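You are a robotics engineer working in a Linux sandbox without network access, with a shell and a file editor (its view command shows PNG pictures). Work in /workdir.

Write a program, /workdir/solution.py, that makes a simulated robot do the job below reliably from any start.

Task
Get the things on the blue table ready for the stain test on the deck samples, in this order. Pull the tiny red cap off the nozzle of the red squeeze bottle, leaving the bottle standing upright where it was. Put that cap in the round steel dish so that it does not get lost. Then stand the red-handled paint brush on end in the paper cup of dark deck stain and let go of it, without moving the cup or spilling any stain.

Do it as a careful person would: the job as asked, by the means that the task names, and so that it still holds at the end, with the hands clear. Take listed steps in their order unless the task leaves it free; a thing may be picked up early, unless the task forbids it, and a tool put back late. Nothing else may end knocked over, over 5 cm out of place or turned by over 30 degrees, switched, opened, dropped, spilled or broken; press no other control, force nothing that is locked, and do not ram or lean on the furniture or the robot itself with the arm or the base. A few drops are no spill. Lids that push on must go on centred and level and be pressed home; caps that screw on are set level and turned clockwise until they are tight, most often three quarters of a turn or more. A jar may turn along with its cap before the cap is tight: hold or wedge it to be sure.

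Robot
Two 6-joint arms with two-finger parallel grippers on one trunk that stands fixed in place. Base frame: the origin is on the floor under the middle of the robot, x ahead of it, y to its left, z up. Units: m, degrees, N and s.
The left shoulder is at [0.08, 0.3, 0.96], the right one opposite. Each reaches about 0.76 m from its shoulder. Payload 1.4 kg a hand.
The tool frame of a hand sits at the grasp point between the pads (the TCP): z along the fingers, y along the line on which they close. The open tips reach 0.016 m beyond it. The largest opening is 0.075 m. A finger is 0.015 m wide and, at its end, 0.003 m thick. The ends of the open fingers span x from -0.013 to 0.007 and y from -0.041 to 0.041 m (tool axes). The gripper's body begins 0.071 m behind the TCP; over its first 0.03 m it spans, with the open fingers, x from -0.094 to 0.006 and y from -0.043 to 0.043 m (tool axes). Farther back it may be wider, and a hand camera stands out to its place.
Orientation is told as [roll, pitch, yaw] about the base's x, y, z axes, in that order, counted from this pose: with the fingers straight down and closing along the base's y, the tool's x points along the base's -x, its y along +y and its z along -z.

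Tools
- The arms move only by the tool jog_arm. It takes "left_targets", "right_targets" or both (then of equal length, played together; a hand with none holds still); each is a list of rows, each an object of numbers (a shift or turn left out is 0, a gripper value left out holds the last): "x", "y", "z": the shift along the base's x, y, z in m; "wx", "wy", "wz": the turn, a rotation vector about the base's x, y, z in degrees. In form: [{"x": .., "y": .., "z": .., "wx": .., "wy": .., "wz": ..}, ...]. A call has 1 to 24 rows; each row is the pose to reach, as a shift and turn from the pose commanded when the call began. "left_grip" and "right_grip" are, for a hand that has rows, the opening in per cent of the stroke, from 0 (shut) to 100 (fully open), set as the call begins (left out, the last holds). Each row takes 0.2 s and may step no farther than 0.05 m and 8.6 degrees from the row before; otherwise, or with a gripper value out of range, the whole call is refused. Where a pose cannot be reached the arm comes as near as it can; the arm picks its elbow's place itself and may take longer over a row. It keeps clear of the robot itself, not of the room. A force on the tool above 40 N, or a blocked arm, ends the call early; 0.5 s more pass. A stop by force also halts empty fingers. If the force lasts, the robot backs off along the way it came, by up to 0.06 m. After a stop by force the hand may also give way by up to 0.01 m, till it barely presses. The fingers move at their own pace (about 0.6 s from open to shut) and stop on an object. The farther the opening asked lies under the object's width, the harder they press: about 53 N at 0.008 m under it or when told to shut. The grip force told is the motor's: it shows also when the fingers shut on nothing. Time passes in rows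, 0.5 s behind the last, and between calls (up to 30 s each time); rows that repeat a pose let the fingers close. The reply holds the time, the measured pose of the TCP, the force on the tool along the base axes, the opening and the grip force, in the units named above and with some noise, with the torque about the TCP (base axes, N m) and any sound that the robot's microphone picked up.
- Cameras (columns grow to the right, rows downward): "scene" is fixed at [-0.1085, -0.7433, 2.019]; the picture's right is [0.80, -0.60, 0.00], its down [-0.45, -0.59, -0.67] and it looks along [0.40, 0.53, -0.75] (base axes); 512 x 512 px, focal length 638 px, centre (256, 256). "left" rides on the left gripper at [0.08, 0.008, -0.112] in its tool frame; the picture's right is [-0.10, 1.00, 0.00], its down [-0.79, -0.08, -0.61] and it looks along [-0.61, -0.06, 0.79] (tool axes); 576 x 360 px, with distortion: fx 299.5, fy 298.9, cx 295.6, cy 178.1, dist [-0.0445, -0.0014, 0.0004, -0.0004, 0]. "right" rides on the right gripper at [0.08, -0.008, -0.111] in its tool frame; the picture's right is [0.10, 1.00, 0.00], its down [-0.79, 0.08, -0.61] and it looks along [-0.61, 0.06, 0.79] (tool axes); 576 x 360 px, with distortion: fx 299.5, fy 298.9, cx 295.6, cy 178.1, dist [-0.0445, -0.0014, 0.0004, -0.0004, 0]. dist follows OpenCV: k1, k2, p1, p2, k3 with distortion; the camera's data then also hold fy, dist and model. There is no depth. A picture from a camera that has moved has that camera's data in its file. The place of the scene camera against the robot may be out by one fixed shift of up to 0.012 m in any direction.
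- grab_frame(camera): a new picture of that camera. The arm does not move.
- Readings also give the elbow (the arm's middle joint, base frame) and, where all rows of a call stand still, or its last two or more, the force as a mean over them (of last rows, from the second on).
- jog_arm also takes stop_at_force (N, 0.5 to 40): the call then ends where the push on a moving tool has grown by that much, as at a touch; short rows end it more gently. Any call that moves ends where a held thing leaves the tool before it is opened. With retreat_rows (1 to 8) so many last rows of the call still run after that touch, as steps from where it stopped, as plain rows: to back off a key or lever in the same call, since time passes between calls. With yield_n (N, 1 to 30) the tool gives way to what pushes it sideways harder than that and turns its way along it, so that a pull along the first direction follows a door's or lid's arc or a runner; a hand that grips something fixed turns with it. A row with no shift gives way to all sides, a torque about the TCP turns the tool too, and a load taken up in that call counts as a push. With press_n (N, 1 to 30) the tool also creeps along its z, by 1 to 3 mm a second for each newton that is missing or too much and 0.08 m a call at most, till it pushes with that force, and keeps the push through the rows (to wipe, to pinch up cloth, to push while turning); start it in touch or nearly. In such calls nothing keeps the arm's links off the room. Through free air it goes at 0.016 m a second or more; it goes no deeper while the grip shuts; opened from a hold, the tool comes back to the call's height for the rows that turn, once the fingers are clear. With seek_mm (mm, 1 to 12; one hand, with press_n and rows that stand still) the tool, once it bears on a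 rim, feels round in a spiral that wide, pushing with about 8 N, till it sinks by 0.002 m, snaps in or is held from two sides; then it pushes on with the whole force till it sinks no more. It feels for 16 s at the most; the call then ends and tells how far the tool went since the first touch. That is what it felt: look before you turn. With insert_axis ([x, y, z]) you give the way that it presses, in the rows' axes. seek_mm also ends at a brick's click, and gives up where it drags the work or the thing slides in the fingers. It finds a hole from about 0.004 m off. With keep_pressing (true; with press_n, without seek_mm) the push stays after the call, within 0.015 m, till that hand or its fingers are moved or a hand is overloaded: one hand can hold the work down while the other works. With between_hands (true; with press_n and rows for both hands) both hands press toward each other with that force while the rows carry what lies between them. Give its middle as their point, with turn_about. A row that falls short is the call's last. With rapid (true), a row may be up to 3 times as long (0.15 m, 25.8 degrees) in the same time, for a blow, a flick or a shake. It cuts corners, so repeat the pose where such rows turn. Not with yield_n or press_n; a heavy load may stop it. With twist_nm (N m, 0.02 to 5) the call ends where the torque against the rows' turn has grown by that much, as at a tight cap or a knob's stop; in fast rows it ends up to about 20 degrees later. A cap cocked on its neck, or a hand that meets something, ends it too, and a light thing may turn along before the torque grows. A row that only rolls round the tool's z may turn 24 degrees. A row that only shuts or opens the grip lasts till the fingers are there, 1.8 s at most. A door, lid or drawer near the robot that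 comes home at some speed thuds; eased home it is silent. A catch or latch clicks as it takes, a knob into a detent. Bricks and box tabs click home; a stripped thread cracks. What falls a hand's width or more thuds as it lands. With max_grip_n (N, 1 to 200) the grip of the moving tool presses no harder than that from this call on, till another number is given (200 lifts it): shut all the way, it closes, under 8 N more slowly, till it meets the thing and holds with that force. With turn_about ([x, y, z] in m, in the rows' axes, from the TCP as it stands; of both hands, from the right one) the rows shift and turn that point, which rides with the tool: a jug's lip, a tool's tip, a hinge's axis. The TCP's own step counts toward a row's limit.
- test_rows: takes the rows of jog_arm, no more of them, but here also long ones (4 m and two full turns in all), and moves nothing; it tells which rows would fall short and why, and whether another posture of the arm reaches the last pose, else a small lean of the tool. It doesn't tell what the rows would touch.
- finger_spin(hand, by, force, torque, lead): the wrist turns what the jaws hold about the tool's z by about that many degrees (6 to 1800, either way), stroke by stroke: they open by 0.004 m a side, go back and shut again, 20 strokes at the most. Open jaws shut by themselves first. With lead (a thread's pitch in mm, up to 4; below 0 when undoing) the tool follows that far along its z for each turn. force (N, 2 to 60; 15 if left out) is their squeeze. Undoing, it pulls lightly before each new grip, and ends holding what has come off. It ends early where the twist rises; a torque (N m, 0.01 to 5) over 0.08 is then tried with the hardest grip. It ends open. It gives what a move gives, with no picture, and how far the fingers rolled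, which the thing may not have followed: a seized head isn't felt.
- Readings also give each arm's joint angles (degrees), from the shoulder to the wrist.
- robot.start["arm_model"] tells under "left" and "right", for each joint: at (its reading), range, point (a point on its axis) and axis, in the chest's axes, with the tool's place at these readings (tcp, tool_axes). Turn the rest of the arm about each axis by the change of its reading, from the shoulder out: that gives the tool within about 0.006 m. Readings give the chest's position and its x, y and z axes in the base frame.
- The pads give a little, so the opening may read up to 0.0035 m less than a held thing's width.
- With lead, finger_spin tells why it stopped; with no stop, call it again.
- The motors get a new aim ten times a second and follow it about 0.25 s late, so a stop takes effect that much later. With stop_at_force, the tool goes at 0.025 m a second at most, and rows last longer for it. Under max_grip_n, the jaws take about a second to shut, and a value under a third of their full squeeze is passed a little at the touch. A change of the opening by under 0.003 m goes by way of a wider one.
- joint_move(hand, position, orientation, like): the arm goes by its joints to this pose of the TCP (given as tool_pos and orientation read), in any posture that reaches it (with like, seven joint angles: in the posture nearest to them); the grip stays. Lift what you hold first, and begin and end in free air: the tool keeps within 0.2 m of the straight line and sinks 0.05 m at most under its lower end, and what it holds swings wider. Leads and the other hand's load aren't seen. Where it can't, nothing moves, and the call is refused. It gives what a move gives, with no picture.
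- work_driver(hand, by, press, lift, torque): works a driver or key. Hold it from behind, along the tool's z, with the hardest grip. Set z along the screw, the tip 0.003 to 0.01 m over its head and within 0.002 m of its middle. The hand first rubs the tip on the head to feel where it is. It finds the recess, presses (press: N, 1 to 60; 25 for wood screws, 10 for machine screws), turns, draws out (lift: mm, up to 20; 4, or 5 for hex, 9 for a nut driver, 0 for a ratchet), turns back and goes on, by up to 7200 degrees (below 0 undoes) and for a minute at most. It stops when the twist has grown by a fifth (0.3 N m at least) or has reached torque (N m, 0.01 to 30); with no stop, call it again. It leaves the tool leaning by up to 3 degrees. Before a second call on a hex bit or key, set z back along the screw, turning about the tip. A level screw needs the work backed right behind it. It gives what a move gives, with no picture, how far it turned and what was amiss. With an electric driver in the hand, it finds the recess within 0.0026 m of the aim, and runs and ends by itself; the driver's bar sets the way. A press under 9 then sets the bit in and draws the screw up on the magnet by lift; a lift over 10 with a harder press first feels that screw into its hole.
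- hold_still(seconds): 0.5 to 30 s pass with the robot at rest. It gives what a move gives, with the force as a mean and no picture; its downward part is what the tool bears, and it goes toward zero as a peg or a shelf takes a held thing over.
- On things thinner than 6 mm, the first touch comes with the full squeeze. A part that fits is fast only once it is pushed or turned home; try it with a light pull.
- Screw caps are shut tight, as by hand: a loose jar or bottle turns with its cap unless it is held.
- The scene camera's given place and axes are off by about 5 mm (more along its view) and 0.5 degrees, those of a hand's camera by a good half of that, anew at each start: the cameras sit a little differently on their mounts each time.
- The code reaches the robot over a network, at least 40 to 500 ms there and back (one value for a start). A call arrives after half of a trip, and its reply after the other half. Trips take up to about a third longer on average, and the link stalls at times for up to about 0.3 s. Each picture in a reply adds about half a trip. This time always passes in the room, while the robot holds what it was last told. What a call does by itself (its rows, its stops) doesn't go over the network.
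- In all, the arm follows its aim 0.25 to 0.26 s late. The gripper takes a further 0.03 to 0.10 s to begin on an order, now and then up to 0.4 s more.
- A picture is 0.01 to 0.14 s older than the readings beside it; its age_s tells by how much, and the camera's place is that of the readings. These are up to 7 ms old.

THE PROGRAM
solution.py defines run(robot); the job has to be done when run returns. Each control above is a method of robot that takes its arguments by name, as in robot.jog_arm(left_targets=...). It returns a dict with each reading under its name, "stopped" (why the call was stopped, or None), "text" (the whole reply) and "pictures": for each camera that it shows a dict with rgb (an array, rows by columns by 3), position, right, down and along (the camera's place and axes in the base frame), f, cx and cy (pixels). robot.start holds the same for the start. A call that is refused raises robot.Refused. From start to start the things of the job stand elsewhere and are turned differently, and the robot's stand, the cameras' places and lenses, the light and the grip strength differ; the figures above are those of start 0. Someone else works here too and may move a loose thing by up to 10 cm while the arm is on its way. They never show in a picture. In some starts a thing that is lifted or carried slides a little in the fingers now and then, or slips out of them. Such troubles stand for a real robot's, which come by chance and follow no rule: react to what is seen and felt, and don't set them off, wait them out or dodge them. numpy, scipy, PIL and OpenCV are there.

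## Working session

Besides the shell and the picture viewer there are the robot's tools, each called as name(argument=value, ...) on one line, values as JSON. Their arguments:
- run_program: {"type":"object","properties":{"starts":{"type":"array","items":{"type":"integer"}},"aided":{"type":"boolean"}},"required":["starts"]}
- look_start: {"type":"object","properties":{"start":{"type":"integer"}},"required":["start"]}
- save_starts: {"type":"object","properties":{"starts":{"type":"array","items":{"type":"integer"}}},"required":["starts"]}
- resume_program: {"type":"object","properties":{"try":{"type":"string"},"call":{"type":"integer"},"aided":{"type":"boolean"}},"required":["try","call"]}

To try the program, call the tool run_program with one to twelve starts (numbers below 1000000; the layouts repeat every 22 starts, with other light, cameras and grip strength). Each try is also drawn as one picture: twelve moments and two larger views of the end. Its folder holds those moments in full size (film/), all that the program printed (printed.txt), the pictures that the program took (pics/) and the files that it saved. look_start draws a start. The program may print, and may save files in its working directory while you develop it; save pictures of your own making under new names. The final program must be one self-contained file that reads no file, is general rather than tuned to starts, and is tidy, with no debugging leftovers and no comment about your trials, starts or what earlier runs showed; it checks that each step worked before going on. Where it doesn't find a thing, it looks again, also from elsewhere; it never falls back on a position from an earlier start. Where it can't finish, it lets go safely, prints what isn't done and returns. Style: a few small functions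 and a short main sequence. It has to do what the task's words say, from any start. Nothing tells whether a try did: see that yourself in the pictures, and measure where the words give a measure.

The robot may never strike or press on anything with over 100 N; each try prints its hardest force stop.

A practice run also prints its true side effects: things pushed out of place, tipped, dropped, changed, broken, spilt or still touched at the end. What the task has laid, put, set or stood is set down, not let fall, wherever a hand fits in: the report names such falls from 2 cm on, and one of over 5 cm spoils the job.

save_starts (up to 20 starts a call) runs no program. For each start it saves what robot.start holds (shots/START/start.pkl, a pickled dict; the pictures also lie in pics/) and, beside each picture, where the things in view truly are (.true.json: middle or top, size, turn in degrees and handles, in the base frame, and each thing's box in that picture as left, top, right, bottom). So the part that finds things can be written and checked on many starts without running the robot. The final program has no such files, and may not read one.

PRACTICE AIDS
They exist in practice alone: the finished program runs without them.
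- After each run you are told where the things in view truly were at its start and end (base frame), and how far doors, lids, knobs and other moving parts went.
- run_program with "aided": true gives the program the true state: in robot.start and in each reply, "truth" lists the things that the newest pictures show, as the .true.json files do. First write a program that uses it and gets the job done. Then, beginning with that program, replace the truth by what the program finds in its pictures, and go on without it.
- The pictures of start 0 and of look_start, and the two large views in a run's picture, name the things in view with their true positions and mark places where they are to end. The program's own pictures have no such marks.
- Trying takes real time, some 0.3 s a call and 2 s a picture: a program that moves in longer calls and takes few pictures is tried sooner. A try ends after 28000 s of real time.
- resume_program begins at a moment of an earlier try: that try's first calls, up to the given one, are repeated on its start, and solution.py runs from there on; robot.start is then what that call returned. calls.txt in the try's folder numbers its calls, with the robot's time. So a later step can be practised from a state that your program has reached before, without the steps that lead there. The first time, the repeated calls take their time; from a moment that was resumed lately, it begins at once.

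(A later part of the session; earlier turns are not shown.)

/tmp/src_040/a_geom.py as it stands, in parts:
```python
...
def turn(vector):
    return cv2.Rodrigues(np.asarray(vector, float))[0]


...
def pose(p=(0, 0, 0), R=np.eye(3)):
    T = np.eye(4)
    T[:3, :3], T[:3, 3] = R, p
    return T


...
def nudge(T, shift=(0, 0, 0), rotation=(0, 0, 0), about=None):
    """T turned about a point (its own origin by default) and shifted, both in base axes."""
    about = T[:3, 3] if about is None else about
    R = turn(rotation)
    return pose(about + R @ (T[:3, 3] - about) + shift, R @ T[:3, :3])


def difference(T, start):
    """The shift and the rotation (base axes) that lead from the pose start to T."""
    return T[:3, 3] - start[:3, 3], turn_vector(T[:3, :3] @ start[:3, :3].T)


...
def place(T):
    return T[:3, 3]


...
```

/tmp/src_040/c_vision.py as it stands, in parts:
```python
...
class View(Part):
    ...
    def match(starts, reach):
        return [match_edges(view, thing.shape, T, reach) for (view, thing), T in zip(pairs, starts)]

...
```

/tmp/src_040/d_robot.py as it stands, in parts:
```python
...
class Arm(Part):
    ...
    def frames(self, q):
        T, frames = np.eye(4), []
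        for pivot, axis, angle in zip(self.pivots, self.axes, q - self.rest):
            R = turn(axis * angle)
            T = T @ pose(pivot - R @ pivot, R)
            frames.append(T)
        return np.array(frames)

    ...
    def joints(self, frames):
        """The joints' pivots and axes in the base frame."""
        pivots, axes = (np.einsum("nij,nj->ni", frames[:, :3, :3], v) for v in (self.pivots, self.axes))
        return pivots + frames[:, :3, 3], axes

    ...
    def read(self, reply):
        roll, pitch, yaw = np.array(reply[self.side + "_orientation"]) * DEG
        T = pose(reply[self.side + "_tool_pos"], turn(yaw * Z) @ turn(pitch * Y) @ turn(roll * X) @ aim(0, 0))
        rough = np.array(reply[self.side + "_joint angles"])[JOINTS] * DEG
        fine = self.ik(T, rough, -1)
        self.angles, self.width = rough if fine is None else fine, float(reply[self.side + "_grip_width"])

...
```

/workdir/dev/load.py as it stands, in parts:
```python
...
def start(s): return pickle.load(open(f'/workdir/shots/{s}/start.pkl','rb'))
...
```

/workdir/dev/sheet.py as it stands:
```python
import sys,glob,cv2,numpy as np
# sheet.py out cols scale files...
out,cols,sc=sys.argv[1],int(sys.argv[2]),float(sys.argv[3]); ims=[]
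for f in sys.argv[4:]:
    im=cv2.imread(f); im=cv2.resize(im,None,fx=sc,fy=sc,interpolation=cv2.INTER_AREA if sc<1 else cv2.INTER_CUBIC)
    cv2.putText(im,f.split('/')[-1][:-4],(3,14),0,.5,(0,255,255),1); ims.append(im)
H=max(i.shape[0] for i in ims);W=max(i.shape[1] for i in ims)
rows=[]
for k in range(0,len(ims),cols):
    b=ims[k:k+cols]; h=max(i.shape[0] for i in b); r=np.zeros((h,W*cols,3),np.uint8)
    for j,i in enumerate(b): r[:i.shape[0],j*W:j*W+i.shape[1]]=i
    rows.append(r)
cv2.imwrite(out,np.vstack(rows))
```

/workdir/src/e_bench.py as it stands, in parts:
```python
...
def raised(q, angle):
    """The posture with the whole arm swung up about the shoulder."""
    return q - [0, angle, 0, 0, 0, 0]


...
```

resume_program(try="runs/041_start135", call=119)

```text
start 135: the program ran to its end; ended at 177 s after 3 calls; force stops 0; side effects: stain brush is still touched; picture: runs/044_start135/film.png
truly, at the start (base frame, m): red squeeze bottle middle [0.665, 0.147, 1.006], turned -76.0 degrees; nozzle cap middle [0.665, 0.147, 1.119], turned -76.0 degrees; steel parts dish middle [0.512, 0.15, 0.921], turned -69.0 degrees; paint brush middle [0.403, -0.072, 0.908], turned -114.0 degrees; stain cup top [0.552, -0.142, 0.905], turned 77.0 degrees
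truly, at the end (base frame, m): red squeeze bottle middle [0.665, 0.147, 1.006], turned -76.0 degrees; nozzle cap middle [0.509, 0.148, 0.918], turned -111.0 degrees; steel parts dish middle [0.512, 0.15, 0.921], turned -69.0 degrees; paint brush middle [0.571, -0.134, 1.018], turned -164.0 degrees; stain cup top [0.552, -0.142, 0.905], turned 76.0 degrees; cup of deck stain middle [0.552, -0.142, 0.956], turned 76.0 degrees; plastic deck sample middle [0.877, -0.112, 0.988], turned -89.0 degrees; treated pine sample middle [0.877, -0.258, 0.988], turned -90.0 degrees; pine plank middle [0.882, -0.267, 0.957], turned -90.0 degrees; pine plank middle [0.881, -0.268, 0.919], turned -90.0 degrees; red can cap middle [0.808, 0.162, 1.082], turned -165.0 degrees; spray paint can middle [0.808, 0.162, 0.991], turned -165.0 degrees; composite deck sample middle [0.877, -0.404, 0.988], turned -91.0 degrees
{'stopped': None, 'clock': 175.6, 'right_tool_pos': [0.5745, -0.134, 1.0597], 'right_orientation': [-9.9, -77.5, 27.6], 'right_force': [-2.7, -0.9, 0.8], 'right_torque': [-0.04, 0.05, 0.01], 'right_grip_width': 0.0244, 'right_grip_force': 50.9, 'right_joint angles': [18.3, 11.2, 0.0, 107.5, -16.5, 90.8, -2.0], 'right_elbow': [0.1267, -0.2803, 1.2168], "right joints allow a turn about the tool's z of": [120.0, -110.0]}
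clock: 175.6
left_tool_pos: [0.4135, -0.0166, 1.0543]
left_orientation: [1.5, -52.4, -44.2]
left_force: [-0.8, 0.5, 1.0]
left_torque: [0.04, 0.06, -0.06]
left_grip_width: 0.0745
left_grip_force: 0.1
left_joint angles: [41.9, 8.5, 0.0, 91.9, 27.1, 89.7, -1.4]
left_elbow: [0.1035, 0.2626, 1.2222]
right_tool_pos: [0.5745, -0.134, 1.0597]
right_orientation: [-9.9, -77.5, 27.6]
right_force: [-2.7, -0.9, 0.8]
right_torque: [-0.04, 0.05, 0.01]
right_grip_width: 0.0244
right_grip_force: 50.9
right_joint angles: [18.3, 11.2, 0.0, 107.5, -16.5, 90.8, -2.0]
right_elbow: [0.1267, -0.2803, 1.2168]
right joints allow a turn about the tool's z of: [120.0, -110.0]
chest position: [-0.0001, -0.0002, 0.9599]
chest axes: [[1.0, 0.0, 0.0], [0.0, 1.0, 0.0], [0.0, 0.0, 1.0]]
```

resume_program(try="runs/041_start135", call=115)

```text
start 135: the program ran to its end; ended at 174 s after 3 calls; force stops 0; side effects: stain brush is still touched; picture: runs/045_start135/film.png
truly, at the start (base frame, m): red squeeze bottle middle [0.665, 0.147, 1.006], turned -76.0 degrees; nozzle cap middle [0.665, 0.147, 1.119], turned -76.0 degrees; steel parts dish middle [0.512, 0.15, 0.921], turned -69.0 degrees; paint brush middle [0.403, -0.072, 0.908], turned -114.0 degrees; stain cup top [0.552, -0.142, 0.905], turned 77.0 degrees
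truly, at the end (base frame, m): red squeeze bottle middle [0.665, 0.147, 1.006], turned -76.0 degrees; nozzle cap middle [0.509, 0.148, 0.918], turned -111.0 degrees; steel parts dish middle [0.512, 0.15, 0.921], turned -69.0 degrees; paint brush middle [0.569, -0.138, 1.027], turned -163.0 degrees; stain cup top [0.552, -0.142, 0.905], turned 76.0 degrees; cup of deck stain middle [0.552, -0.142, 0.956], turned 76.0 degrees; plastic deck sample middle [0.877, -0.112, 0.988], turned -89.0 degrees; treated pine sample middle [0.877, -0.258, 0.988], turned -90.0 degrees; pine plank middle [0.882, -0.267, 0.957], turned -90.0 degrees; pine plank middle [0.881, -0.268, 0.919], turned -90.0 degrees; red can cap middle [0.808, 0.162, 1.082], turned -165.0 degrees; spray paint can middle [0.808, 0.162, 0.991], turned -165.0 degrees; composite deck sample middle [0.877, -0.404, 0.988], turned -91.0 degrees
{'stopped': None, 'clock': 172.8, 'right_tool_pos': [0.5724, -0.1385, 1.0677], 'right_orientation': [-11.4, -77.3, 28.0], 'right_force': [-5.4, -1.5, -1.8], 'right_torque': [-0.02, -0.04, -0.01], 'right_grip_width': 0.0244, 'right_grip_force': 50.9, 'right_joint angles': [18.2, 10.1, 0.0, 106.8, -14.6, 91.8, -2.1], 'right_elbow': [0.1217, -0.2813, 1.2178], "right joints allow a turn about the tool's z of": [120.0, -110.0]}
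clock: 172.8
left_tool_pos: [0.4135, -0.0166, 1.0545]
left_orientation: [1.5, -52.5, -44.2]
left_force: [-0.8, 0.6, 1.0]
left_torque: [0.04, 0.06, -0.06]
left_grip_width: 0.0745
left_grip_force: 0.1
left_joint angles: [41.9, 8.5, 0.0, 91.9, 27.1, 89.7, -1.4]
left_elbow: [0.1035, 0.2626, 1.2222]
right_tool_pos: [0.5724, -0.1385, 1.0677]
right_orientation: [-11.4, -77.3, 28.0]
right_force: [-5.4, -1.5, -1.8]
right_torque: [-0.02, -0.04, -0.01]
right_grip_width: 0.0244
right_grip_force: 50.9
right_joint angles: [18.2, 10.1, 0.0, 106.8, -14.6, 91.8, -2.1]
right_elbow: [0.1217, -0.2813, 1.2178]
right joints allow a turn about the tool's z of: [120.0, -110.0]
chest position: [-0.0001, -0.0002, 0.9599]
chest axes: [[1.0, 0.0, 0.0], [0.0, 1.0, 0.0], [0.0, 0.0, 1.0]]
```

```bash
cd /workdir; cat dev/load.py | head -60; cat runs/041_start135/pics/133_right.json; ls runs/041_start135/pics/ | wc -l
```

```text
import pickle,json,glob,sys,os,time
for _f in sorted(glob.glob('/workdir/src/*.py')): exec(compile(open(_f).read(),_f,'exec'))
np.set_printoptions(precision=4,suppress=True,linewidth=170)
inv=np.linalg.inv
def start(s): return pickle.load(open(f'/workdir/shots/{s}/start.pkl','rb'))
def truth_of(t):
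    o={}
    for x in t:
        n=x['name']; c=x.get('centre',x.get('top'))
        if n.startswith('red sq'): o['bottle']=standing(c)
        if n.startswith('steel'): o['dish']=standing(c)
        if n.startswith('paint b'): o['brush']=lying(c,x['yaw']*DEG)
        if n.startswith('cup') or n.startswith('stain cup'): o['cup']=standing(c)
    return o
def truth(s):
    o={}
    for k in (s%22+22,s%22):
        for f in glob.glob(f'/workdir/shots/{k}/pics/*.true.json'): o.update(truth_of(json.load(open(f))['things']))
    return o
def pic(f):
    d=json.load(open(f[:-4]+'.json')); d['rgb']=cv2.imread(f)[:,:,::-1]; return d
def draw(view,items,z=1,crop=None):
    im=cv2.resize(view.rgb[:,:,::-1].clip(0,255).astype(np.uint8),None,fx=z,fy=z,interpolation=cv2.INTER_CUBIC); allp=[]
    for sh,T in items:
        p,n,l,c=outline(view,sh,T); uv=view.project(apply(T,p)); allp+=list(uv)
        for q in uv: cv2.circle(im,tuple(np.rint((q+.5)*z-.5).astype(int).tolist()),1 if z>1 else 0,(0,255,0),-1)
    if crop:
        c=(np.clip(np.min(allp,0),0,view.size)+np.clip(np.max(allp,0),0,view.size))/2*z
        im=cv2.getRectSubPix(im,crop,tuple(np.rint(c).tolist()))
    return im
def tile(ims,cols,out='/workdir/dev/s.jpg'):
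    H=max(i.shape[0] for i in ims);W=max(i.shape[1] for i in ims); n=-(-len(ims)//cols)
    S=np.zeros((H*n,W*cols,3),np.uint8)
    for k,i in enumerate(ims): S[k//cols*H:k//cols*H+i.shape[0],k%cols*W:k%cols*W+i.shape[1]]=i
    cv2.imwrite(out,S)
{"position": [0.4546, -0.1849, 1.0144], "right": [-0.3084, 0.9412, -0.1383], "down": [-0.4439, -0.0138, 0.8959], "along": [0.8413, 0.3376, 0.4221], "f": 299.5, "cx": 295.6, "cy": 178.1, "fy": 298.9, "dist": [-0.0445, -0.0014, 0.0004, -0.0004, 0], "model": "radial", "age_s": 0.076}128
```

resume_program(try="runs/041_start135", call=120)

```text
start 135: the program ran to its end; ended at 178 s after 3 calls; force stops 0; side effects: stain brush is still touched; picture: runs/046_start135/film.png
truly, at the start (base frame, m): red squeeze bottle middle [0.665, 0.147, 1.006], turned -76.0 degrees; nozzle cap middle [0.665, 0.147, 1.119], turned -76.0 degrees; steel parts dish middle [0.512, 0.15, 0.921], turned -69.0 degrees; paint brush middle [0.403, -0.072, 0.908], turned -114.0 degrees; stain cup top [0.552, -0.142, 0.905], turned 77.0 degrees
truly, at the end (base frame, m): red squeeze bottle middle [0.665, 0.147, 1.006], turned -76.0 degrees; nozzle cap middle [0.509, 0.148, 0.918], turned -111.0 degrees; steel parts dish middle [0.512, 0.15, 0.921], turned -69.0 degrees; paint brush middle [0.572, -0.134, 1.014], turned -163.0 degrees; stain cup top [0.552, -0.142, 0.905], turned 76.0 degrees; cup of deck stain middle [0.552, -0.142, 0.956], turned 76.0 degrees; plastic deck sample middle [0.877, -0.112, 0.988], turned -89.0 degrees; treated pine sample middle [0.877, -0.258, 0.988], turned -90.0 degrees; pine plank middle [0.882, -0.267, 0.957], turned -90.0 degrees; pine plank middle [0.881, -0.268, 0.919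], turned -90.0 degrees; red can cap middle [0.808, 0.162, 1.082], turned -165.0 degrees; spray paint can middle [0.808, 0.162, 0.991], turned -165.0 degrees; composite deck sample middle [0.877, -0.404, 0.988], turned -91.0 degrees
{'stopped': None, 'clock': 176.5, 'right_tool_pos': [0.5759, -0.1356, 1.0546], 'right_orientation': [-10.4, -77.3, 27.8], 'right_force': [-2.9, -0.5, 0.6], 'right_torque': [-0.04, 0.03, -0.01], 'right_grip_width': 0.0244, 'right_grip_force': 50.9, 'right_joint angles': [18.1, 11.7, 0.0, 107.9, -17.2, 90.9, -2.1], 'right_elbow': [0.1287, -0.2793, 1.2158], "right joints allow a turn about the tool's z of": [120.0, -110.0]}
clock: 176.5
left_tool_pos: [0.4135, -0.0166, 1.0543]
left_orientation: [1.5, -52.4, -44.2]
left_force: [-0.9, 0.7, 0.9]
left_torque: [0.04, 0.06, -0.06]
left_grip_width: 0.0745
left_grip_force: 0.1
left_joint angles: [41.9, 8.5, 0.0, 91.9, 27.1, 89.7, -1.4]
left_elbow: [0.1035, 0.2616, 1.2222]
right_tool_pos: [0.5759, -0.1356, 1.0546]
right_orientation: [-10.4, -77.3, 27.8]
right_force: [-2.9, -0.5, 0.6]
right_torque: [-0.04, 0.03, -0.01]
right_grip_width: 0.0244
right_grip_force: 50.9
right_joint angles: [18.1, 11.7, 0.0, 107.9, -17.2, 90.9, -2.1]
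right_elbow: [0.1287, -0.2793, 1.2158]
right joints allow a turn about the tool's z of: [120.0, -110.0]
chest position: [-0.0001, -0.0002, 0.9599]
chest axes: [[1.0, 0.0, 0.0], [0.0, 1.0, 0.0], [0.0, 0.0, 1.0]]
```

```bash
cd /workdir; grep dip_brush runs/042_start135/trace.txt | cut -c1-260; python3 dev/sheet.py dev/s.png 3 0.9 runs/041_start135/pics/{126_left,127_scene,128_right,131_left,132_scene,133_right}.png
```

```text
76 stand_brush/dip_brush/refresh/locate ['bottle'] [[0.89]] d [[0.1, -0.0, 0.0]]
76 stand_brush/dip_brush/refresh/locate ['dish'] [[0.81]] d [[0.0, 0.1, 0.0]]
76 stand_brush/dip_brush/refresh/locate ['cup'] [[0.98]] d [[-0.0, -0.1, 0.0]]
79 stand_brush/dip_brush left grip 0.075 0.0754 0.1
82 stand_brush/dip_brush/watch/locate ['cup'] [[0.88], [0.92]] d [[0.1, 0.1, 0.0]] [ 0.3 -1.4  1.6 -3.3  0.9  1.7]
83 stand_brush/dip_brush/locate ['brush'] [[0.65], [0.92], [0.73]] d [[0.7, 4.7, -1.9]] [-0.3  0.9 -0.3 -1.7 -0.7  2.1] (array([-0.2, -0.1,  2. ]), array([ 1.1, -0.5, -0. ]))
91 stand_brush/dip_brush right calls 8 miss [ 0.2 -0.2 -1.3] [ 0.1  0.2 -0. ] F [0.9, 0.5, -2.2] t 141.0 w 0.0234
93 stand_brush/dip_brush/watch/locate ['cup'] [[0.84], [0.9]] d [[0.1, 0.1, 0.0]]
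94 stand_brush/dip_brush/locate ['brush'] [[0.65], [0.95], [0.73]] d [[0.4, 0.8, -0.9]] [-0.2  0.9 -0.1 -1.8 -0.5  2.2] (array([-0.3, -0.1,  2.3]), array([ 1.8, -0.4, -0.1]))
96 stand_brush/dip_brush right calls 2 miss [ 0.1 -0.5  0.8] [-0.2 -0.   0.1] F [0.9, 0.0, 1.3] t 145.7 w 0.0234
98 stand_brush/dip_brush/watch/locate ['cup'] [[0.82], [0.91]] d [[0.0, 0.0, 0.0]]
99 stand_brush/dip_brush/locate ['brush'] [[0.63], [0.97], [0.69]] d [[1.6, 0.5, 2.3]] [-0.3  0.6  0.5 -1.7 -0.6  2.2] (array([-5.2,  0.3,  8.2]), array([ 0.2, -1. ,  0.2]))
100 stand_brush/dip_brush right calls 1 miss [-1.1 -1.   0.5] [0.2 0.  0.4] F [1.4, -0.5, 3.0] t 149.3 w 0.0234
102 stand_brush/dip_brush/watch/locate ['cup'] [[0.78], [0.9]] d [[0.1, 0.0, 0.0]]
103 stand_brush/dip_brush/locate ['brush'] [[0.73], [0.99], [0.73]] d [[1.3, -1.9, -1.2]] [-0.5  0.7  0.6 -1.6 -0.5  2.2] (array([-5.3, -0.2,  9.3]), array([-0.5, -1.2,  0. ]))
104 stand_brush/dip_brush right calls 1 miss [-2.3 -1.  -1.2] [ 0.  -0.5 -0.2] F [-5.7, -2.9, -2.5] t 153.3 w 0.0234
106 stand_brush/dip_brush/watch/locate ['cup'] [[0.81], [0.93]] d [[-0.0, 0.0, 0.0]]
107 stand_brush/dip_brush/locate ['brush'] [[0.7], [0.9], [0.5]] d [[-1.1, -0.5, 0.7]] [-0.5 -0.8  2.5 -1.2 -0.4  2.1] (array([-11.6,  -0.3,  14.9]), array([-0.5, -0.8, -0.1]))
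114 stand_brush/dip_brush right calls 7 miss [0.1 0.7 1.6] [ 0.1 -0.5  0. ] F [-3.2, -0.7, 1.5] t 162.5 w 0.0234
115 stand_brush/dip_brush/let_go relax lead [ -0.9   0.6 -14.3] [-0.3  2.2  0.4] moved [-0.2  0.5  0.4]
116 stand_brush/dip_brush/let_go right grip 0.075 0.0746 0.1
117 stand_brush/dip_brush right calls 1 miss [ 3.4 -0.9  2.5] [ 0.2 -0.5 -0.1] F [3.1, 0.8, 1.3] t 168.4 w 0.0746
120 stand_brush/dip_brush/watch/locate ['cup'] [[0.83], [0.92]] d [[-0.3, -0.1, 0.0]] [ 0.4 -1.4  1.6 -3.2  0.9  1.7]
```

View /workdir/dev/s.png

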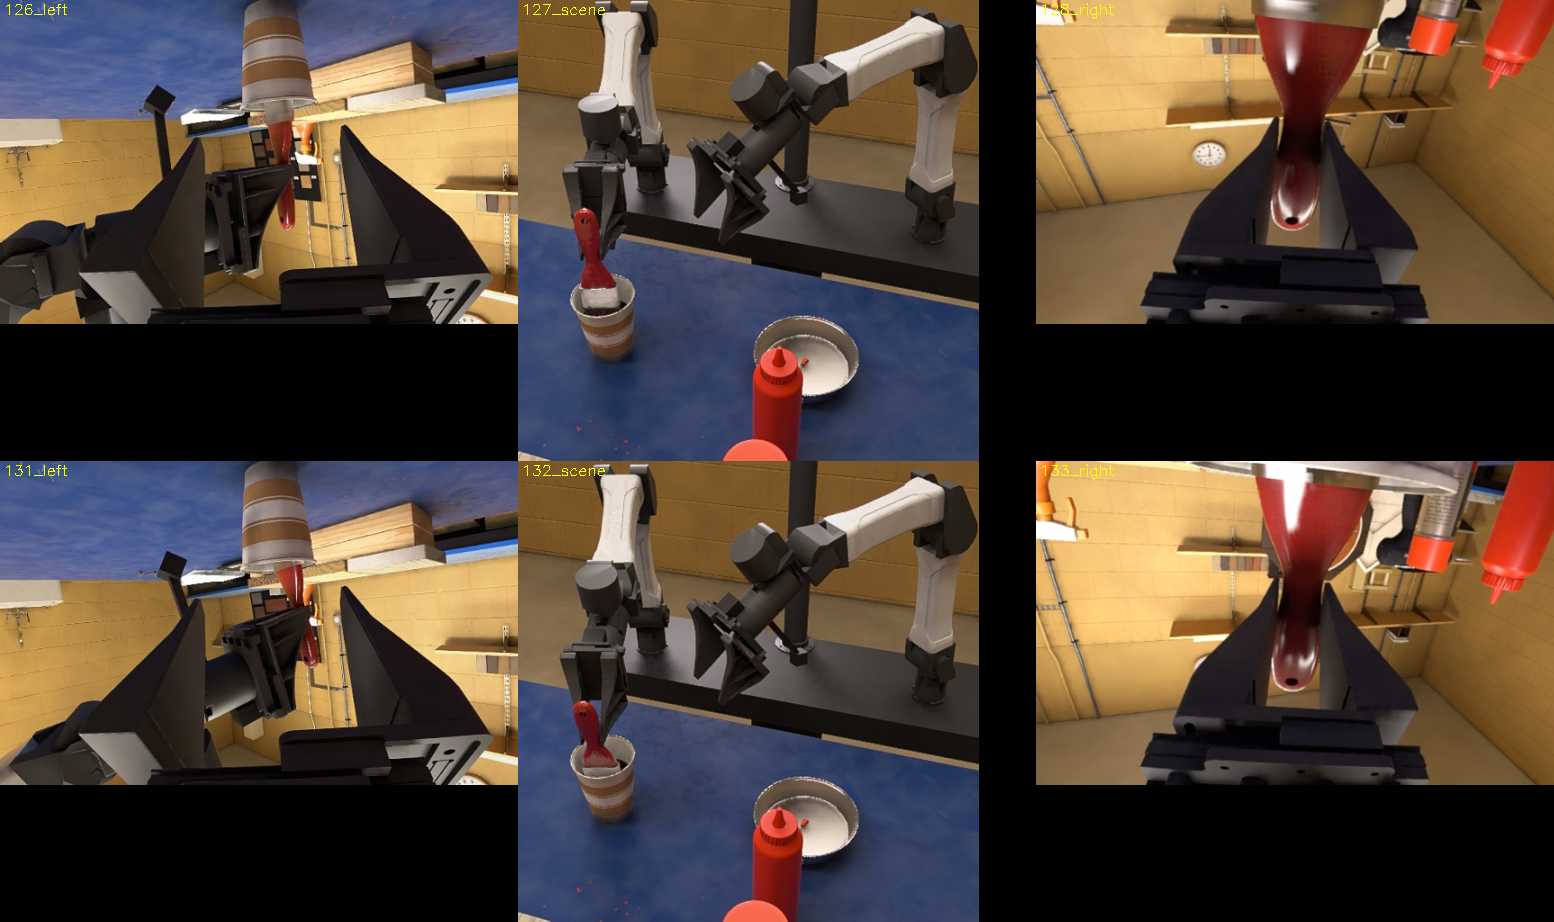

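```bash
cd /workdir; python3 - <<'EOF'
import pickle,glob,collections,re
keys=collections.Counter(); odd=collections.Counter()
for f in sorted(glob.glob('runs/*/log.pkl')):
    try: L=pickle.load(open(f,'rb'))
    except Exception as e: continue
    for i,(n,k,r) in enumerate(L):
        if n!='jog_arm': continue
        for a in r: keys[a]+=1
        for line in r['text'].split('\n'):
            if not re.match(r'(clock|left_|right_|chest|(left|right) joints allow)',line):
                odd[re.sub(r'-?\d+(\.\d+)?','#',line)[:230]]+=1
print(keys)
for k,v in odd.most_common(30): print(v,k)
EOF
```

```text
Traceback (most recent call last):
  File "<stdin>", line 6, in <module>
ValueError: not enough values to unpack (expected 3, got 2)
```

```bash
cd /workdir; python3 - <<'EOF'
import pickle,glob,collections,re
keys=collections.Counter(); odd=collections.Counter(); where={}
for f in sorted(glob.glob('runs/*/log.pkl')):
    try: L=pickle.load(open(f,'rb'))
    except Exception as e: continue
    if len(L[0])!=3: continue
    for i,(n,k,r) in enumerate(L):
        if n!='jog_arm': continue
        for a in r: keys[a]+=1
        for line in r['text'].split('\n'):
            if not re.match(r'(clock|left_|right_|chest|(left|right) joints allow)',line):
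                key=re.sub(r'-?\d+(\.\d+)?','#',line)[:330]; odd[key]+=1; where[key]=(f,i)
print(keys)
for k,v in odd.most_common(40): print(v,k,where[k])
EOF
```

```text
Counter({'stopped': 4843, 'text': 4843, 'clock': 4843, 'left_tool_pos': 4843, 'left_orientation': 4843, 'left_force': 4843, 'left_torque': 4843, 'left_grip_width': 4843, 'left_grip_force': 4843, 'left_joint angles': 4843, 'left_elbow': 4843, 'right_tool_pos': 4843, 'right_orientation': 4843, 'right_force': 4843, 'right_torque': 4843, 'right_grip_width': 4843, 'right_grip_force': 4843, 'right_joint angles': 4843, 'right_elbow': 4843, 'chest position': 4843, 'chest axes': 4843, 'pictures': 4843, "left joints allow a turn about the tool's z of": 2513, "right joints allow a turn about the tool's z of": 2330, 'left_mean force': 609, 'right_mean force': 609, 'stops so far': 109, 'heard': 93, 'stopped in row 9 (right hand)': 2, 'stopped in row 9 (left hand)': 1, 'stopped in row 14 (right hand)': 1, 'stopped in row 13 (right hand)': 1, 'stopped in row 1 (right hand)': 1, 'stopped in row 1 (left hand)': 1})
109 stops so far: # ('runs/042_start143/log.pkl', 144)
69 heard: pop ('runs/042_start2007/log.pkl', 40)
14 heard: thud ('runs/038_start78/log.pkl', 73)
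9 heard: snap ('runs/038_start78/log.pkl', 41)
3 stopped in row # (right hand): the held thing left the tool; the commanded pose is now the measured one ('runs/039_start117/log.pkl', 82)
2 stopped in row # (right hand): the arm was blocked; the commanded pose is now the measured one ('runs/033_start88/log.pkl', 149)
1 heard: pop, thud ('runs/012_start44/log.pkl', 58)
1 stopped in row # (left hand): the held thing left the tool; the commanded pose is now the measured one ('runs/012_start44/log.pkl', 58)
1 stopped in row # (left hand): the arm was blocked; the commanded pose is now the measured one ('runs/042_start143/log.pkl', 46)
```

```bash
cd /workdir; cat > dev/lead.py <<'EOF'
exec(open('/workdir/dev/load.py').read())
def meas(r,s):
    roll,pitch,yaw=np.array(r[s+'_orientation'])*DEG
    return pose(r[s+'_tool_pos'],turn(yaw*Z)@turn(pitch*Y)@turn(roll*X)@aim(0,0))
for f in sorted(glob.glob(sys.argv[1]+'/log.pkl')):
    L=pickle.load(open(f,'rb'))
    if len(L[0])!=3: continue
    cmd={s:meas(L[0][2],s) for s in ('left','right')}; out={'left':[],'right':[]}
    for i,(n,k,r) in enumerate(L):
        if n!='jog_arm': continue
        s='left' if 'left_targets' in k else 'right'; row=k[s+'_targets'][-1]
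        cmd[s]=meas(r,s) if r['stopped'] else nudge(cmd[s],[row[a] for a in 'xyz'],DEG*np.array([row['w'+a] for a in 'xyz']))
        d,w=difference(cmd[s],meas(r,s))
        out[s].append((i,len(k[s+'_targets']),d*1000,w/DEG))
    if len(sys.argv)>2:
        for o in out[sys.argv[2]]: print(o[0],o[1],o[2].round(1),o[3].round(1))
    else: print(f[5:-8],*[(s,'max xy %.0f'%max(norm(o[2][:2]) for o in out[s]),'last',out[s][-1][2].round(0).tolist(),out[s][-1][3].round(1).tolist()) for s in out])
EOF
python3 dev/lead.py 'runs/0[34]*' | tail -60
```

```text
033_start79 ('left', 'max xy 5', 'last', [-2.0, 1.0, -1.0], [-0.2, 0.4, 0.2]) ('right', 'max xy 6', 'last', [-5.0, 3.0, 1.0], [0.0, -0.2, -0.6])
033_start80 ('left', 'max xy 4', 'last', [0.0, -1.0, -4.0], [-0.5, 0.5, -0.5]) ('right', 'max xy 6', 'last', [-1.0, 1.0, 5.0], [-0.1, 0.2, 0.5])
033_start81 ('left', 'max xy 4', 'last', [0.0, 1.0, -4.0], [-0.4, 0.4, 0.2]) ('right', 'max xy 13', 'last', [-2.0, -1.0, -1.0], [0.2, 0.3, -1.0])
033_start82 ('left', 'max xy 4', 'last', [0.0, -1.0, -4.0], [-0.3, 0.8, -0.7]) ('right', 'max xy 4', 'last', [-4.0, -0.0, 2.0], [0.0, -0.1, 0.1])
033_start83 ('left', 'max xy 5', 'last', [-1.0, -1.0, -3.0], [-0.2, 0.7, -0.0]) ('right', 'max xy 4', 'last', [-2.0, 1.0, 2.0], [-0.2, 0.3, 0.2])
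033_start84 ('left', 'max xy 9', 'last', [-0.0, 2.0, -3.0], [-0.6, 0.5, 0.2]) ('right', 'max xy 3', 'last', [1.0, 1.0, 1.0], [-0.5, -0.3, 0.8])
033_start85 ('left', 'max xy 6', 'last', [-2.0, -0.0, -3.0], [-0.4, 0.8, 0.2]) ('right', 'max xy 5', 'last', [-3.0, 2.0, 3.0], [-0.1, -0.1, 0.1])
033_start86 ('left', 'max xy 5', 'last', [-1.0, -3.0, -2.0], [-0.5, 0.3, 0.2]) ('right', 'max xy 4', 'last', [-2.0, 0.0, -0.0], [-0.1, 0.2, 0.1])
033_start87 ('left', 'max xy 4', 'last', [0.0, 0.0, -3.0], [-0.2, 0.5, 0.1]) ('right', 'max xy 3', 'last', [-2.0, 0.0, 1.0], [0.0, -0.2, -0.2])
033_start88 ('left', 'max xy 9', 'last', [5.0, -5.0, -14.0], [-0.7, 1.3, -0.5]) ('right', 'max xy 13', 'last', [1.0, 1.0, 10.0], [-1.5, -0.9, 0.5])
033_start90 ('left', 'max xy 5', 'last', [-2.0, -1.0, -2.0], [-0.4, 0.2, -0.2]) ('right', 'max xy 5', 'last', [-1.0, 0.0, 1.0], [-0.0, -0.2, -0.3])
036_start74 ('left', 'max xy 5', 'last', [-1.0, -3.0, -4.0], [-0.3, 0.7, -0.2]) ('right', 'max xy 7', 'last', [-2.0, 0.0, 1.0], [-0.1, 0.1, 0.6])
036_start80 ('left', 'max xy 4', 'last', [0.0, 0.0, -3.0], [0.0, 0.3, -0.4]) ('right', 'max xy 4', 'last', [-2.0, -1.0, 0.0], [-0.2, -0.2, 0.1])
036_start81 ('left', 'max xy 4', 'last', [-1.0, -1.0, -3.0], [-0.5, 0.6, 0.0]) ('right', 'max xy 4', 'last', [-3.0, 2.0, 2.0], [-0.1, -0.0, -0.7])
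036_start84 ('left', 'max xy 9', 'last', [-2.0, 1.0, -2.0], [-0.2, 0.4, 0.2]) ('right', 'max xy 5', 'last', [-2.0, 3.0, 1.0], [-0.0, 0.3, 0.9])
036_start88 ('left', 'max xy 5', 'last', [-0.0, -1.0, -3.0], [-0.4, 0.8, -0.3]) ('right', 'max xy 4', 'last', [-3.0, 2.0, 2.0], [-0.1, -0.2, 0.1])
036_start90 ('left', 'max xy 6', 'last', [-2.0, -1.0, -5.0], [-0.5, 0.6, -0.1]) ('right', 'max xy 5', 'last', [-3.0, 2.0, -1.0], [0.2, 0.1, -0.2])Traceback (most recent call last):
  File "/workdir/dev/lead.py", line 12, in <module>
    cmd[s]=meas(r,s) if r['stopped'] else nudge(cmd[s],[row[a] for a in 'xyz'],DEG*np.array([row['w'+a] for a in 'xyz']))
                                                        ~~~^^^
KeyError: 'x'
```

```bash
cd /workdir; python3 dev/lead.py 'runs/039*' | cut -c1-200;  python3 dev/lead.py 'runs/042*' | cut -c1-200; cat > solution.py <<'EOF'
def run(robot):
    s = robot.start
    print({k: v for k, v in s.items() if k in ("clock", "stopped", "heard", "right_tool_pos", "right_orientation", "right_joint angles", "right_force")})
    print([l for l in s["text"].split("\n") if not l.startswith(("left", "right", "chest", "clock"))])
    print(s.get("arm_model", {}).get("right", {}).get("range"))
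EOF
```

```text
039_start110 ('left', 'max xy 5', 'last', [-2.0, -1.0, -4.0], [-0.3, 0.6, -0.2]) ('right', 'max xy 6', 'last', [-2.0, 2.0, 2.0], [-0.1, -0.1, 0.3])
039_start111 ('left', 'max xy 5', 'last', [-0.0, -1.0, 1.0], [0.0, 0.4, -0.2]) ('right', 'max xy 4', 'last', [-2.0, 2.0, 2.0], [-0.2, -0.1, -0.2])
039_start112 ('left', 'max xy 6', 'last', [-1.0, -2.0, -2.0], [-0.4, 0.5, -0.1]) ('right', 'max xy 4', 'last', [-2.0, 2.0, 2.0], [-0.3, -0.3, 0.0])
039_start113 ('left', 'max xy 5', 'last', [-2.0, -2.0, 0.0], [0.2, 0.2, -0.4]) ('right', 'max xy 3', 'last', [-1.0, 2.0, 0.0], [-0.1, 0.0, 0.6])
039_start114 ('left', 'max xy 5', 'last', [-1.0, -2.0, -2.0], [-0.1, 0.4, -0.5]) ('right', 'max xy 5', 'last', [-3.0, 2.0, 2.0], [-0.4, -0.2, 0.3])
039_start115 ('left', 'max xy 5', 'last', [-1.0, 1.0, -5.0], [-0.6, 0.5, 0.0]) ('right', 'max xy 6', 'last', [-2.0, 1.0, -0.0], [-0.1, 0.1, 0.0])
039_start116 ('left', 'max xy 5', 'last', [-1.0, -0.0, -4.0], [-0.5, 0.3, 0.3]) ('right', 'max xy 7', 'last', [-1.0, 3.0, 2.0], [0.0, -0.0, 0.8])
039_start117 ('left', 'max xy 4', 'last', [-2.0, 1.0, 0.0], [-0.1, -0.6, 0.5]) ('right', 'max xy 4', 'last', [-1.0, 0.0, 5.0], [0.1, 0.4, 0.0])
039_start118 ('left', 'max xy 4', 'last', [-1.0, 0.0, -5.0], [-0.5, 0.6, -0.2]) ('right', 'max xy 3', 'last', [0.0, 1.0, 1.0], [0.1, 0.0, 0.5])
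039_start120 ('left', 'max xy 6', 'last', [-1.0, -3.0, -2.0], [-0.3, 0.1, -1.0]) ('right', 'max xy 4', 'last', [-2.0, -1.0, 2.0], [0.2, -0.1, -0.3])
039_start121 ('left', 'max xy 7', 'last', [-1.0, 1.0, -3.0], [-0.4, 0.1, 0.5]) ('right', 'max xy 9', 'last', [1.0, 3.0, 3.0], [-0.1, 0.2, 0.7])
039_start122 ('left', 'max xy 3', 'last', [-3.0, -2.0, -1.0], [-0.1, 0.3, 0.1]) ('right', 'max xy 6', 'last', [-1.0, 2.0, -1.0], [0.1, 0.3, 0.4])
042_start135 ('left', 'max xy 3', 'last', [-1.0, -3.0, 2.0], [-0.0, 0.3, -0.3]) ('right', 'max xy 5', 'last', [-0.0, 2.0, 4.0], [-0.2, -0.2, 0.7])
042_start136 ('left', 'max xy 4', 'last', [-1.0, -0.0, -2.0], [-0.2, 0.7, -0.4]) ('right', 'max xy 7', 'last', [-2.0, 2.0, 2.0], [-0.1, 0.2, 0.4])
042_start143 ('left', 'max xy 11', 'last', [-1.0, 1.0, -4.0], [-0.7, 0.6, 0.5]) ('right', 'max xy 6', 'last', [-0.0, 3.0, 1.0], [-0.3, -0.4, 0.9])
042_start2007 ('left', 'max xy 4', 'last', [-0.0, -1.0, -3.0], [-0.5, 0.6, -0.3]) ('right', 'max xy 4', 'last', [-0.0, 3.0, 2.0], [-0.1, -0.2, 0.4])
```

resume_program(try="runs/041_start135", call=93)

```text
start 135: the program ran to its end; ended at 142 s after 0 calls; force stops 0; side effects: stain brush is still touched; picture: runs/047_start135/film.png
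truly, at the start (base frame, m): red squeeze bottle middle [0.665, 0.147, 1.006], turned -76.0 degrees; nozzle cap middle [0.665, 0.147, 1.119], turned -76.0 degrees; steel parts dish middle [0.512, 0.15, 0.921], turned -69.0 degrees; paint brush middle [0.403, -0.072, 0.908], turned -114.0 degrees; stain cup top [0.552, -0.142, 0.905], turned 77.0 degrees
truly, at the end (base frame, m): red squeeze bottle middle [0.665, 0.147, 1.006], turned -76.0 degrees; nozzle cap middle [0.509, 0.148, 0.918], turned -111.0 degrees; steel parts dish middle [0.512, 0.15, 0.921], turned -69.0 degrees; paint brush middle [0.381, -0.121, 0.991], turned -111.0 degrees; stain cup top [0.552, -0.142, 0.905], turned 77.0 degrees; cup of deck stain middle [0.552, -0.142, 0.956], turned 77.0 degrees
{'stopped': None, 'clock': 141.9, 'right_tool_pos': [0.3976, -0.0837, 1.0082], 'right_orientation': [-7.6, -9.3, 72.0], 'right_force': [1.0, -0.1, -2.7], 'right_joint angles': [36.6, 26.9, 0.0, 64.3, 76.9, 90.9, -34.9]}
[]
[[-148.0, 173.0], [-88.0, 118.0], [0.0, 0.0], [2.0, 175.0], [-88.0, 88.0], [2.0, 178.0], [-118.0, 118.0]]
```

resume_program(try="runs/041_start135", call=95)

```text
start 135: the program ran to its end; ended at 148 s after 0 calls; force stops 0; side effects: stain brush is still touched; picture: runs/048_start135/film.png
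truly, at the start (base frame, m): red squeeze bottle middle [0.665, 0.147, 1.006], turned -76.0 degrees; nozzle cap middle [0.665, 0.147, 1.119], turned -76.0 degrees; steel parts dish middle [0.512, 0.15, 0.921], turned -69.0 degrees; paint brush middle [0.403, -0.072, 0.908], turned -114.0 degrees; stain cup top [0.552, -0.142, 0.905], turned 77.0 degrees
truly, at the end (base frame, m): red squeeze bottle middle [0.665, 0.147, 1.006], turned -76.0 degrees; nozzle cap middle [0.509, 0.148, 0.918], turned -111.0 degrees; steel parts dish middle [0.512, 0.15, 0.921], turned -69.0 degrees; paint brush middle [0.448, -0.168, 1.315], turned 14.0 degrees; stain cup top [0.552, -0.142, 0.905], turned 77.0 degrees; cup of deck stain middle [0.552, -0.142, 0.956], turned 77.0 degrees
{'stopped': None, 'clock': 148.0, 'right_tool_pos': [0.4342, -0.176, 1.3504], 'right_orientation': [-167.6, -72.5, -175.4], 'right_force': [3.4, 3.0, 3.7], 'right_joint angles': [19.6, -20.6, 0.0, 97.3, -3.8, 91.9, -4.5]}
[]
[[-148.0, 173.0], [-88.0, 118.0], [0.0, 0.0], [2.0, 175.0], [-88.0, 88.0], [2.0, 178.0], [-118.0, 118.0]]
```

resume_program(try="runs/041_start135", call=73)

```text
start 135: the program ran to its end; ended at 118 s after 0 calls; force stops 0; side effects: none; picture: runs/049_start135/film.png
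truly, at the start (base frame, m): red squeeze bottle middle [0.665, 0.147, 1.006], turned -76.0 degrees; nozzle cap middle [0.665, 0.147, 1.119], turned -76.0 degrees; steel parts dish middle [0.512, 0.15, 0.921], turned -69.0 degrees; paint brush middle [0.403, -0.072, 0.908], turned -114.0 degrees; stain cup top [0.552, -0.142, 0.905], turned 77.0 degrees
truly, at the end (base frame, m): red squeeze bottle middle [0.665, 0.147, 1.006], turned -76.0 degrees; nozzle cap middle [0.509, 0.148, 0.918], turned -111.0 degrees; steel parts dish middle [0.512, 0.15, 0.921], turned -69.0 degrees; paint brush middle [0.379, -0.122, 0.908], turned -111.0 degrees; stain cup top [0.552, -0.142, 0.905], turned 77.0 degrees
{'stopped': None, 'clock': 118.1, 'right_tool_pos': [0.1909, -0.3933, 1.2674], 'right_orientation': [-16.4, -77.8, -18.9], 'right_force': [1.8, 0.0, 0.0], 'right_joint angles': [-11.4, -48.5, 0.0, 88.9, 62.4, 113.7, 1.7]}
[]
[[-148.0, 173.0], [-88.0, 118.0], [0.0, 0.0], [2.0, 175.0], [-88.0, 88.0], [2.0, 178.0], [-118.0, 118.0]]
```

```bash
cd /workdir; cat dev/tplan.py | head -30; cat > /tmp/t.py <<'EOF'
exec(open('/workdir/dev/load.py').read())
class R: pass
r=R(); r.start=start(3)
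a=Arm(r,'right')
print(a.pivots,a.axes,a.rest/DEG)
for q in (PARK,UP,*LOOKOUTS,np.array([-11.4,-48.5,88.9,62.4,113.7,1.7])*DEG,raised(PARK,12*DEG),raised(PARK,24*DEG)):
    T=a.fk(q); piv,_=a.joints(a.frames(q)); print((q/DEG).round(0),place(T),T[:3,2],'wrist',piv[3],piv[4], 'r',norm((piv[4]-a.pivots[0])[:2]))
print(difference(a.fk(PARK),a.fk(np.array([-11.4,-48.5,88.9,62.4,113.7,1.7])*DEG)))
EOF
python3 /tmp/t.py
```

```text
exec(open('/workdir/dev/load.py').read())
class Rb:
    def __init__(s,k): s.start=start(k)
for k in map(int,sys.argv[1:]):
    b=Bench(Rb(k)); tr=truth(k)
    for t in b.things: t.put(tr.get(t.name,standing((.6,-.3))))
    for a in b.arms: a.angles=PARK.copy(); a.width=.045
    o=f'{k:2d} '; t0=time.time()
    def best(opts):
        opts=[x for x in opts if x[0]>ROOM]
        return max(opts,key=lambda o:min(o[0],.035)-o[1]) if opts else None
    c=best(plan_cap(b))
    if c:
        arm,yaw,p=c[2]; q=arm.ik(cap_approach(b.bottle,yaw,p)[-1]); o+=f'cap {arm.side[0]} room {c[0]:.3f} off {(yaw-arm.bearing(place(b.bottle.pose())))/DEG:.0f} p {p/DEG:.0f} J3 {q[2]/DEG:.0f} sl {arm.slack(q):.3f} | '
    else: o+='NO CAP | '
    for a in b.arms: a.width=.06
    c=best(plan_brush(b,b.brush.pose()))
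    if not c:
        c=best(plan_turn(b))
        if c:
            arm,tilt,fl,laid=c[2]; o+=f'sl {arm.slack(arm.ik(handle_grasp(b.brush.pose(),tilt,fl))):.3f} turn {arm.side[0]} room {c[0]:.3f} tilt {tilt/DEG:.0f} {fl} yaw {heading(-b.brush.pose()[:3,2])/DEG:.0f}->{heading(-laid[:3,2])/DEG:.0f} shift {(apply(laid,.111*Z)-apply(b.brush.pose(),.111*Z))[:2].round(2)} | '; b.brush.put(laid); c=best(plan_brush(b,laid))
        else: o+='NO TURN '
    if c:
        arm,tilt=c[2]; held=inv(handle_grasp(b.brush.pose(),tilt))@b.brush.pose(); o+=f'sl {arm.slack(arm.ik(handle_grasp(b.brush.pose(),tilt))):.3f} brush {arm.side[0]} room {c[0]:.3f} tilt {tilt/DEG:.0f} '
        yaw=choose(plan_dip(b,arm,held),''); arm.angles=arm.ik(upright(b.cup,yaw,HOVER)@inv(held)); w=b.other(arm)
        c=best(plan_lookout(b,w,apply(b.cup.pose(),.11*Z))); o+=f'look {c[0]:.3f} {c[1]:.4f}' if c else 'NO LOOK'
    print(o,f'{time.time()-t0:.0f}s',flush=True)
[[ 0.0601 -0.3001  0.9192]
 [ 0.0763 -0.3119  0.9601]
 [ 0.0812 -0.3155  1.224 ]
 [ 0.2806 -0.4614  1.2752]
 [ 0.3127 -0.4849  1.2014]
 [ 0.2811 -0.4615  1.1659]] [[ 0.      0.      1.    ]
 [ 0.5905  0.807   0.    ]
 [ 0.5905  0.807   0.    ]
 [ 0.5905  0.807   0.    ]
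 [-0.807   0.5905 -0.0046]
 [ 0.0075  0.0025 -1.    ]] [-36.19   1.34  90.72  87.68  89.63 -35.99]
[-40. -40.  90.  60.  90.   0.] [ 0.2211 -0.4352  1.2422] [ 0.7198 -0.6041 -0.342 ] wrist [ 0.0597 -0.2997  1.3658] [ 0.1233 -0.3531  1.3776] r 0.08244587379285778
[  0. -25.  80.  70.  90.   0.] [ 0.3064 -0.3001  1.2152] [ 0.8192 -0.     -0.5735] wrist [ 0.1348 -0.3001  1.3891] [ 0.218  -0.3001  1.3789] r 0.15793916505705144
[ 30. -10.  76.  84.  90.   0.] [ 0.2814 -0.1723  1.1445] [ 0.433  0.25  -0.866] wrist [ 0.2104 -0.2133  1.3746] [ 0.272  -0.1777  1.3302] r 0.24473018925616938
[  5. -25.  88.  82.  90.   0.] [ 0.2606 -0.2825  1.142 ] [ 0.5714  0.05   -0.8191] wrist [ 0.1592 -0.2914  1.3641] [ 0.2337 -0.2849  1.3261] r 0.17424967665149282
[ 45. -25.  88.  82.  90.   0.] [ 0.2024 -0.1578  1.142 ] [ 0.4056  0.4056 -0.8191] wrist [ 0.1304 -0.2297  1.3641] [ 0.1833 -0.1769  1.3261] r 0.17424967665149263
[-11. -48.  89.  62. 114.   2.] [ 0.191  -0.3934  1.2674] [ 0.7958 -0.5705 -0.2028] wrist [-0.0032 -0.2873  1.3605] [ 0.0761 -0.3033  1.3826] r 0.016269684902027515
[-40. -52.  90.  60.  90.   0.] [ 0.173  -0.3948  1.2756] [ 0.7586 -0.6366 -0.1391] wrist [-0.0046 -0.2458  1.3526] [ 0.0557 -0.2964  1.3814] r 0.005710859367954802
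[-40. -64.  90.  60.  90.   0.] [ 0.1206 -0.3508  1.2952] [ 0.7642 -0.6413  0.0698] wrist [-0.0653 -0.1948  1.3223] [-0.0109 -0.2405  1.3668] r 0.09274195039427069
(array([ 0.0301, -0.0417, -0.0251]), array([ 0.1355,  0.0781, -0.0928]))
```

resume_program(try="runs/041_start135", call=72)

```text
start 135: the program ran to its end; ended at 113 s after 0 calls; force stops 0; side effects: none; picture: runs/050_start135/film.png
truly, at the start (base frame, m): red squeeze bottle middle [0.665, 0.147, 1.006], turned -76.0 degrees; nozzle cap middle [0.665, 0.147, 1.119], turned -76.0 degrees; steel parts dish middle [0.512, 0.15, 0.921], turned -69.0 degrees; paint brush middle [0.403, -0.072, 0.908], turned -114.0 degrees; stain cup top [0.552, -0.142, 0.905], turned 77.0 degrees
truly, at the end (base frame, m): red squeeze bottle middle [0.665, 0.147, 1.006], turned -76.0 degrees; nozzle cap middle [0.509, 0.148, 0.918], turned -111.0 degrees; steel parts dish middle [0.512, 0.15, 0.921], turned -69.0 degrees; paint brush middle [0.379, -0.122, 0.908], turned -111.0 degrees; stain cup top [0.552, -0.142, 0.905], turned 77.0 degrees; cup of deck stain middle [0.552, -0.142, 0.956], turned 77.0 degrees; spray paint can middle [0.808, 0.162, 0.991], turned -165.0 degrees
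{'stopped': None, 'clock': 112.6, 'right_tool_pos': [0.4186, -0.0387, 0.9557], 'right_orientation': [-3.4, -12.5, 69.6], 'right_force': [-4.1, -4.5, -1.6], 'right_joint angles': [37.6, 36.6, 0.0, 60.8, 70.1, 86.4, -31.2]}
[]
[[-148.0, 173.0], [-88.0, 118.0], [0.0, 0.0], [2.0, 175.0], [-88.0, 88.0], [2.0, 178.0], [-118.0, 118.0]]
```

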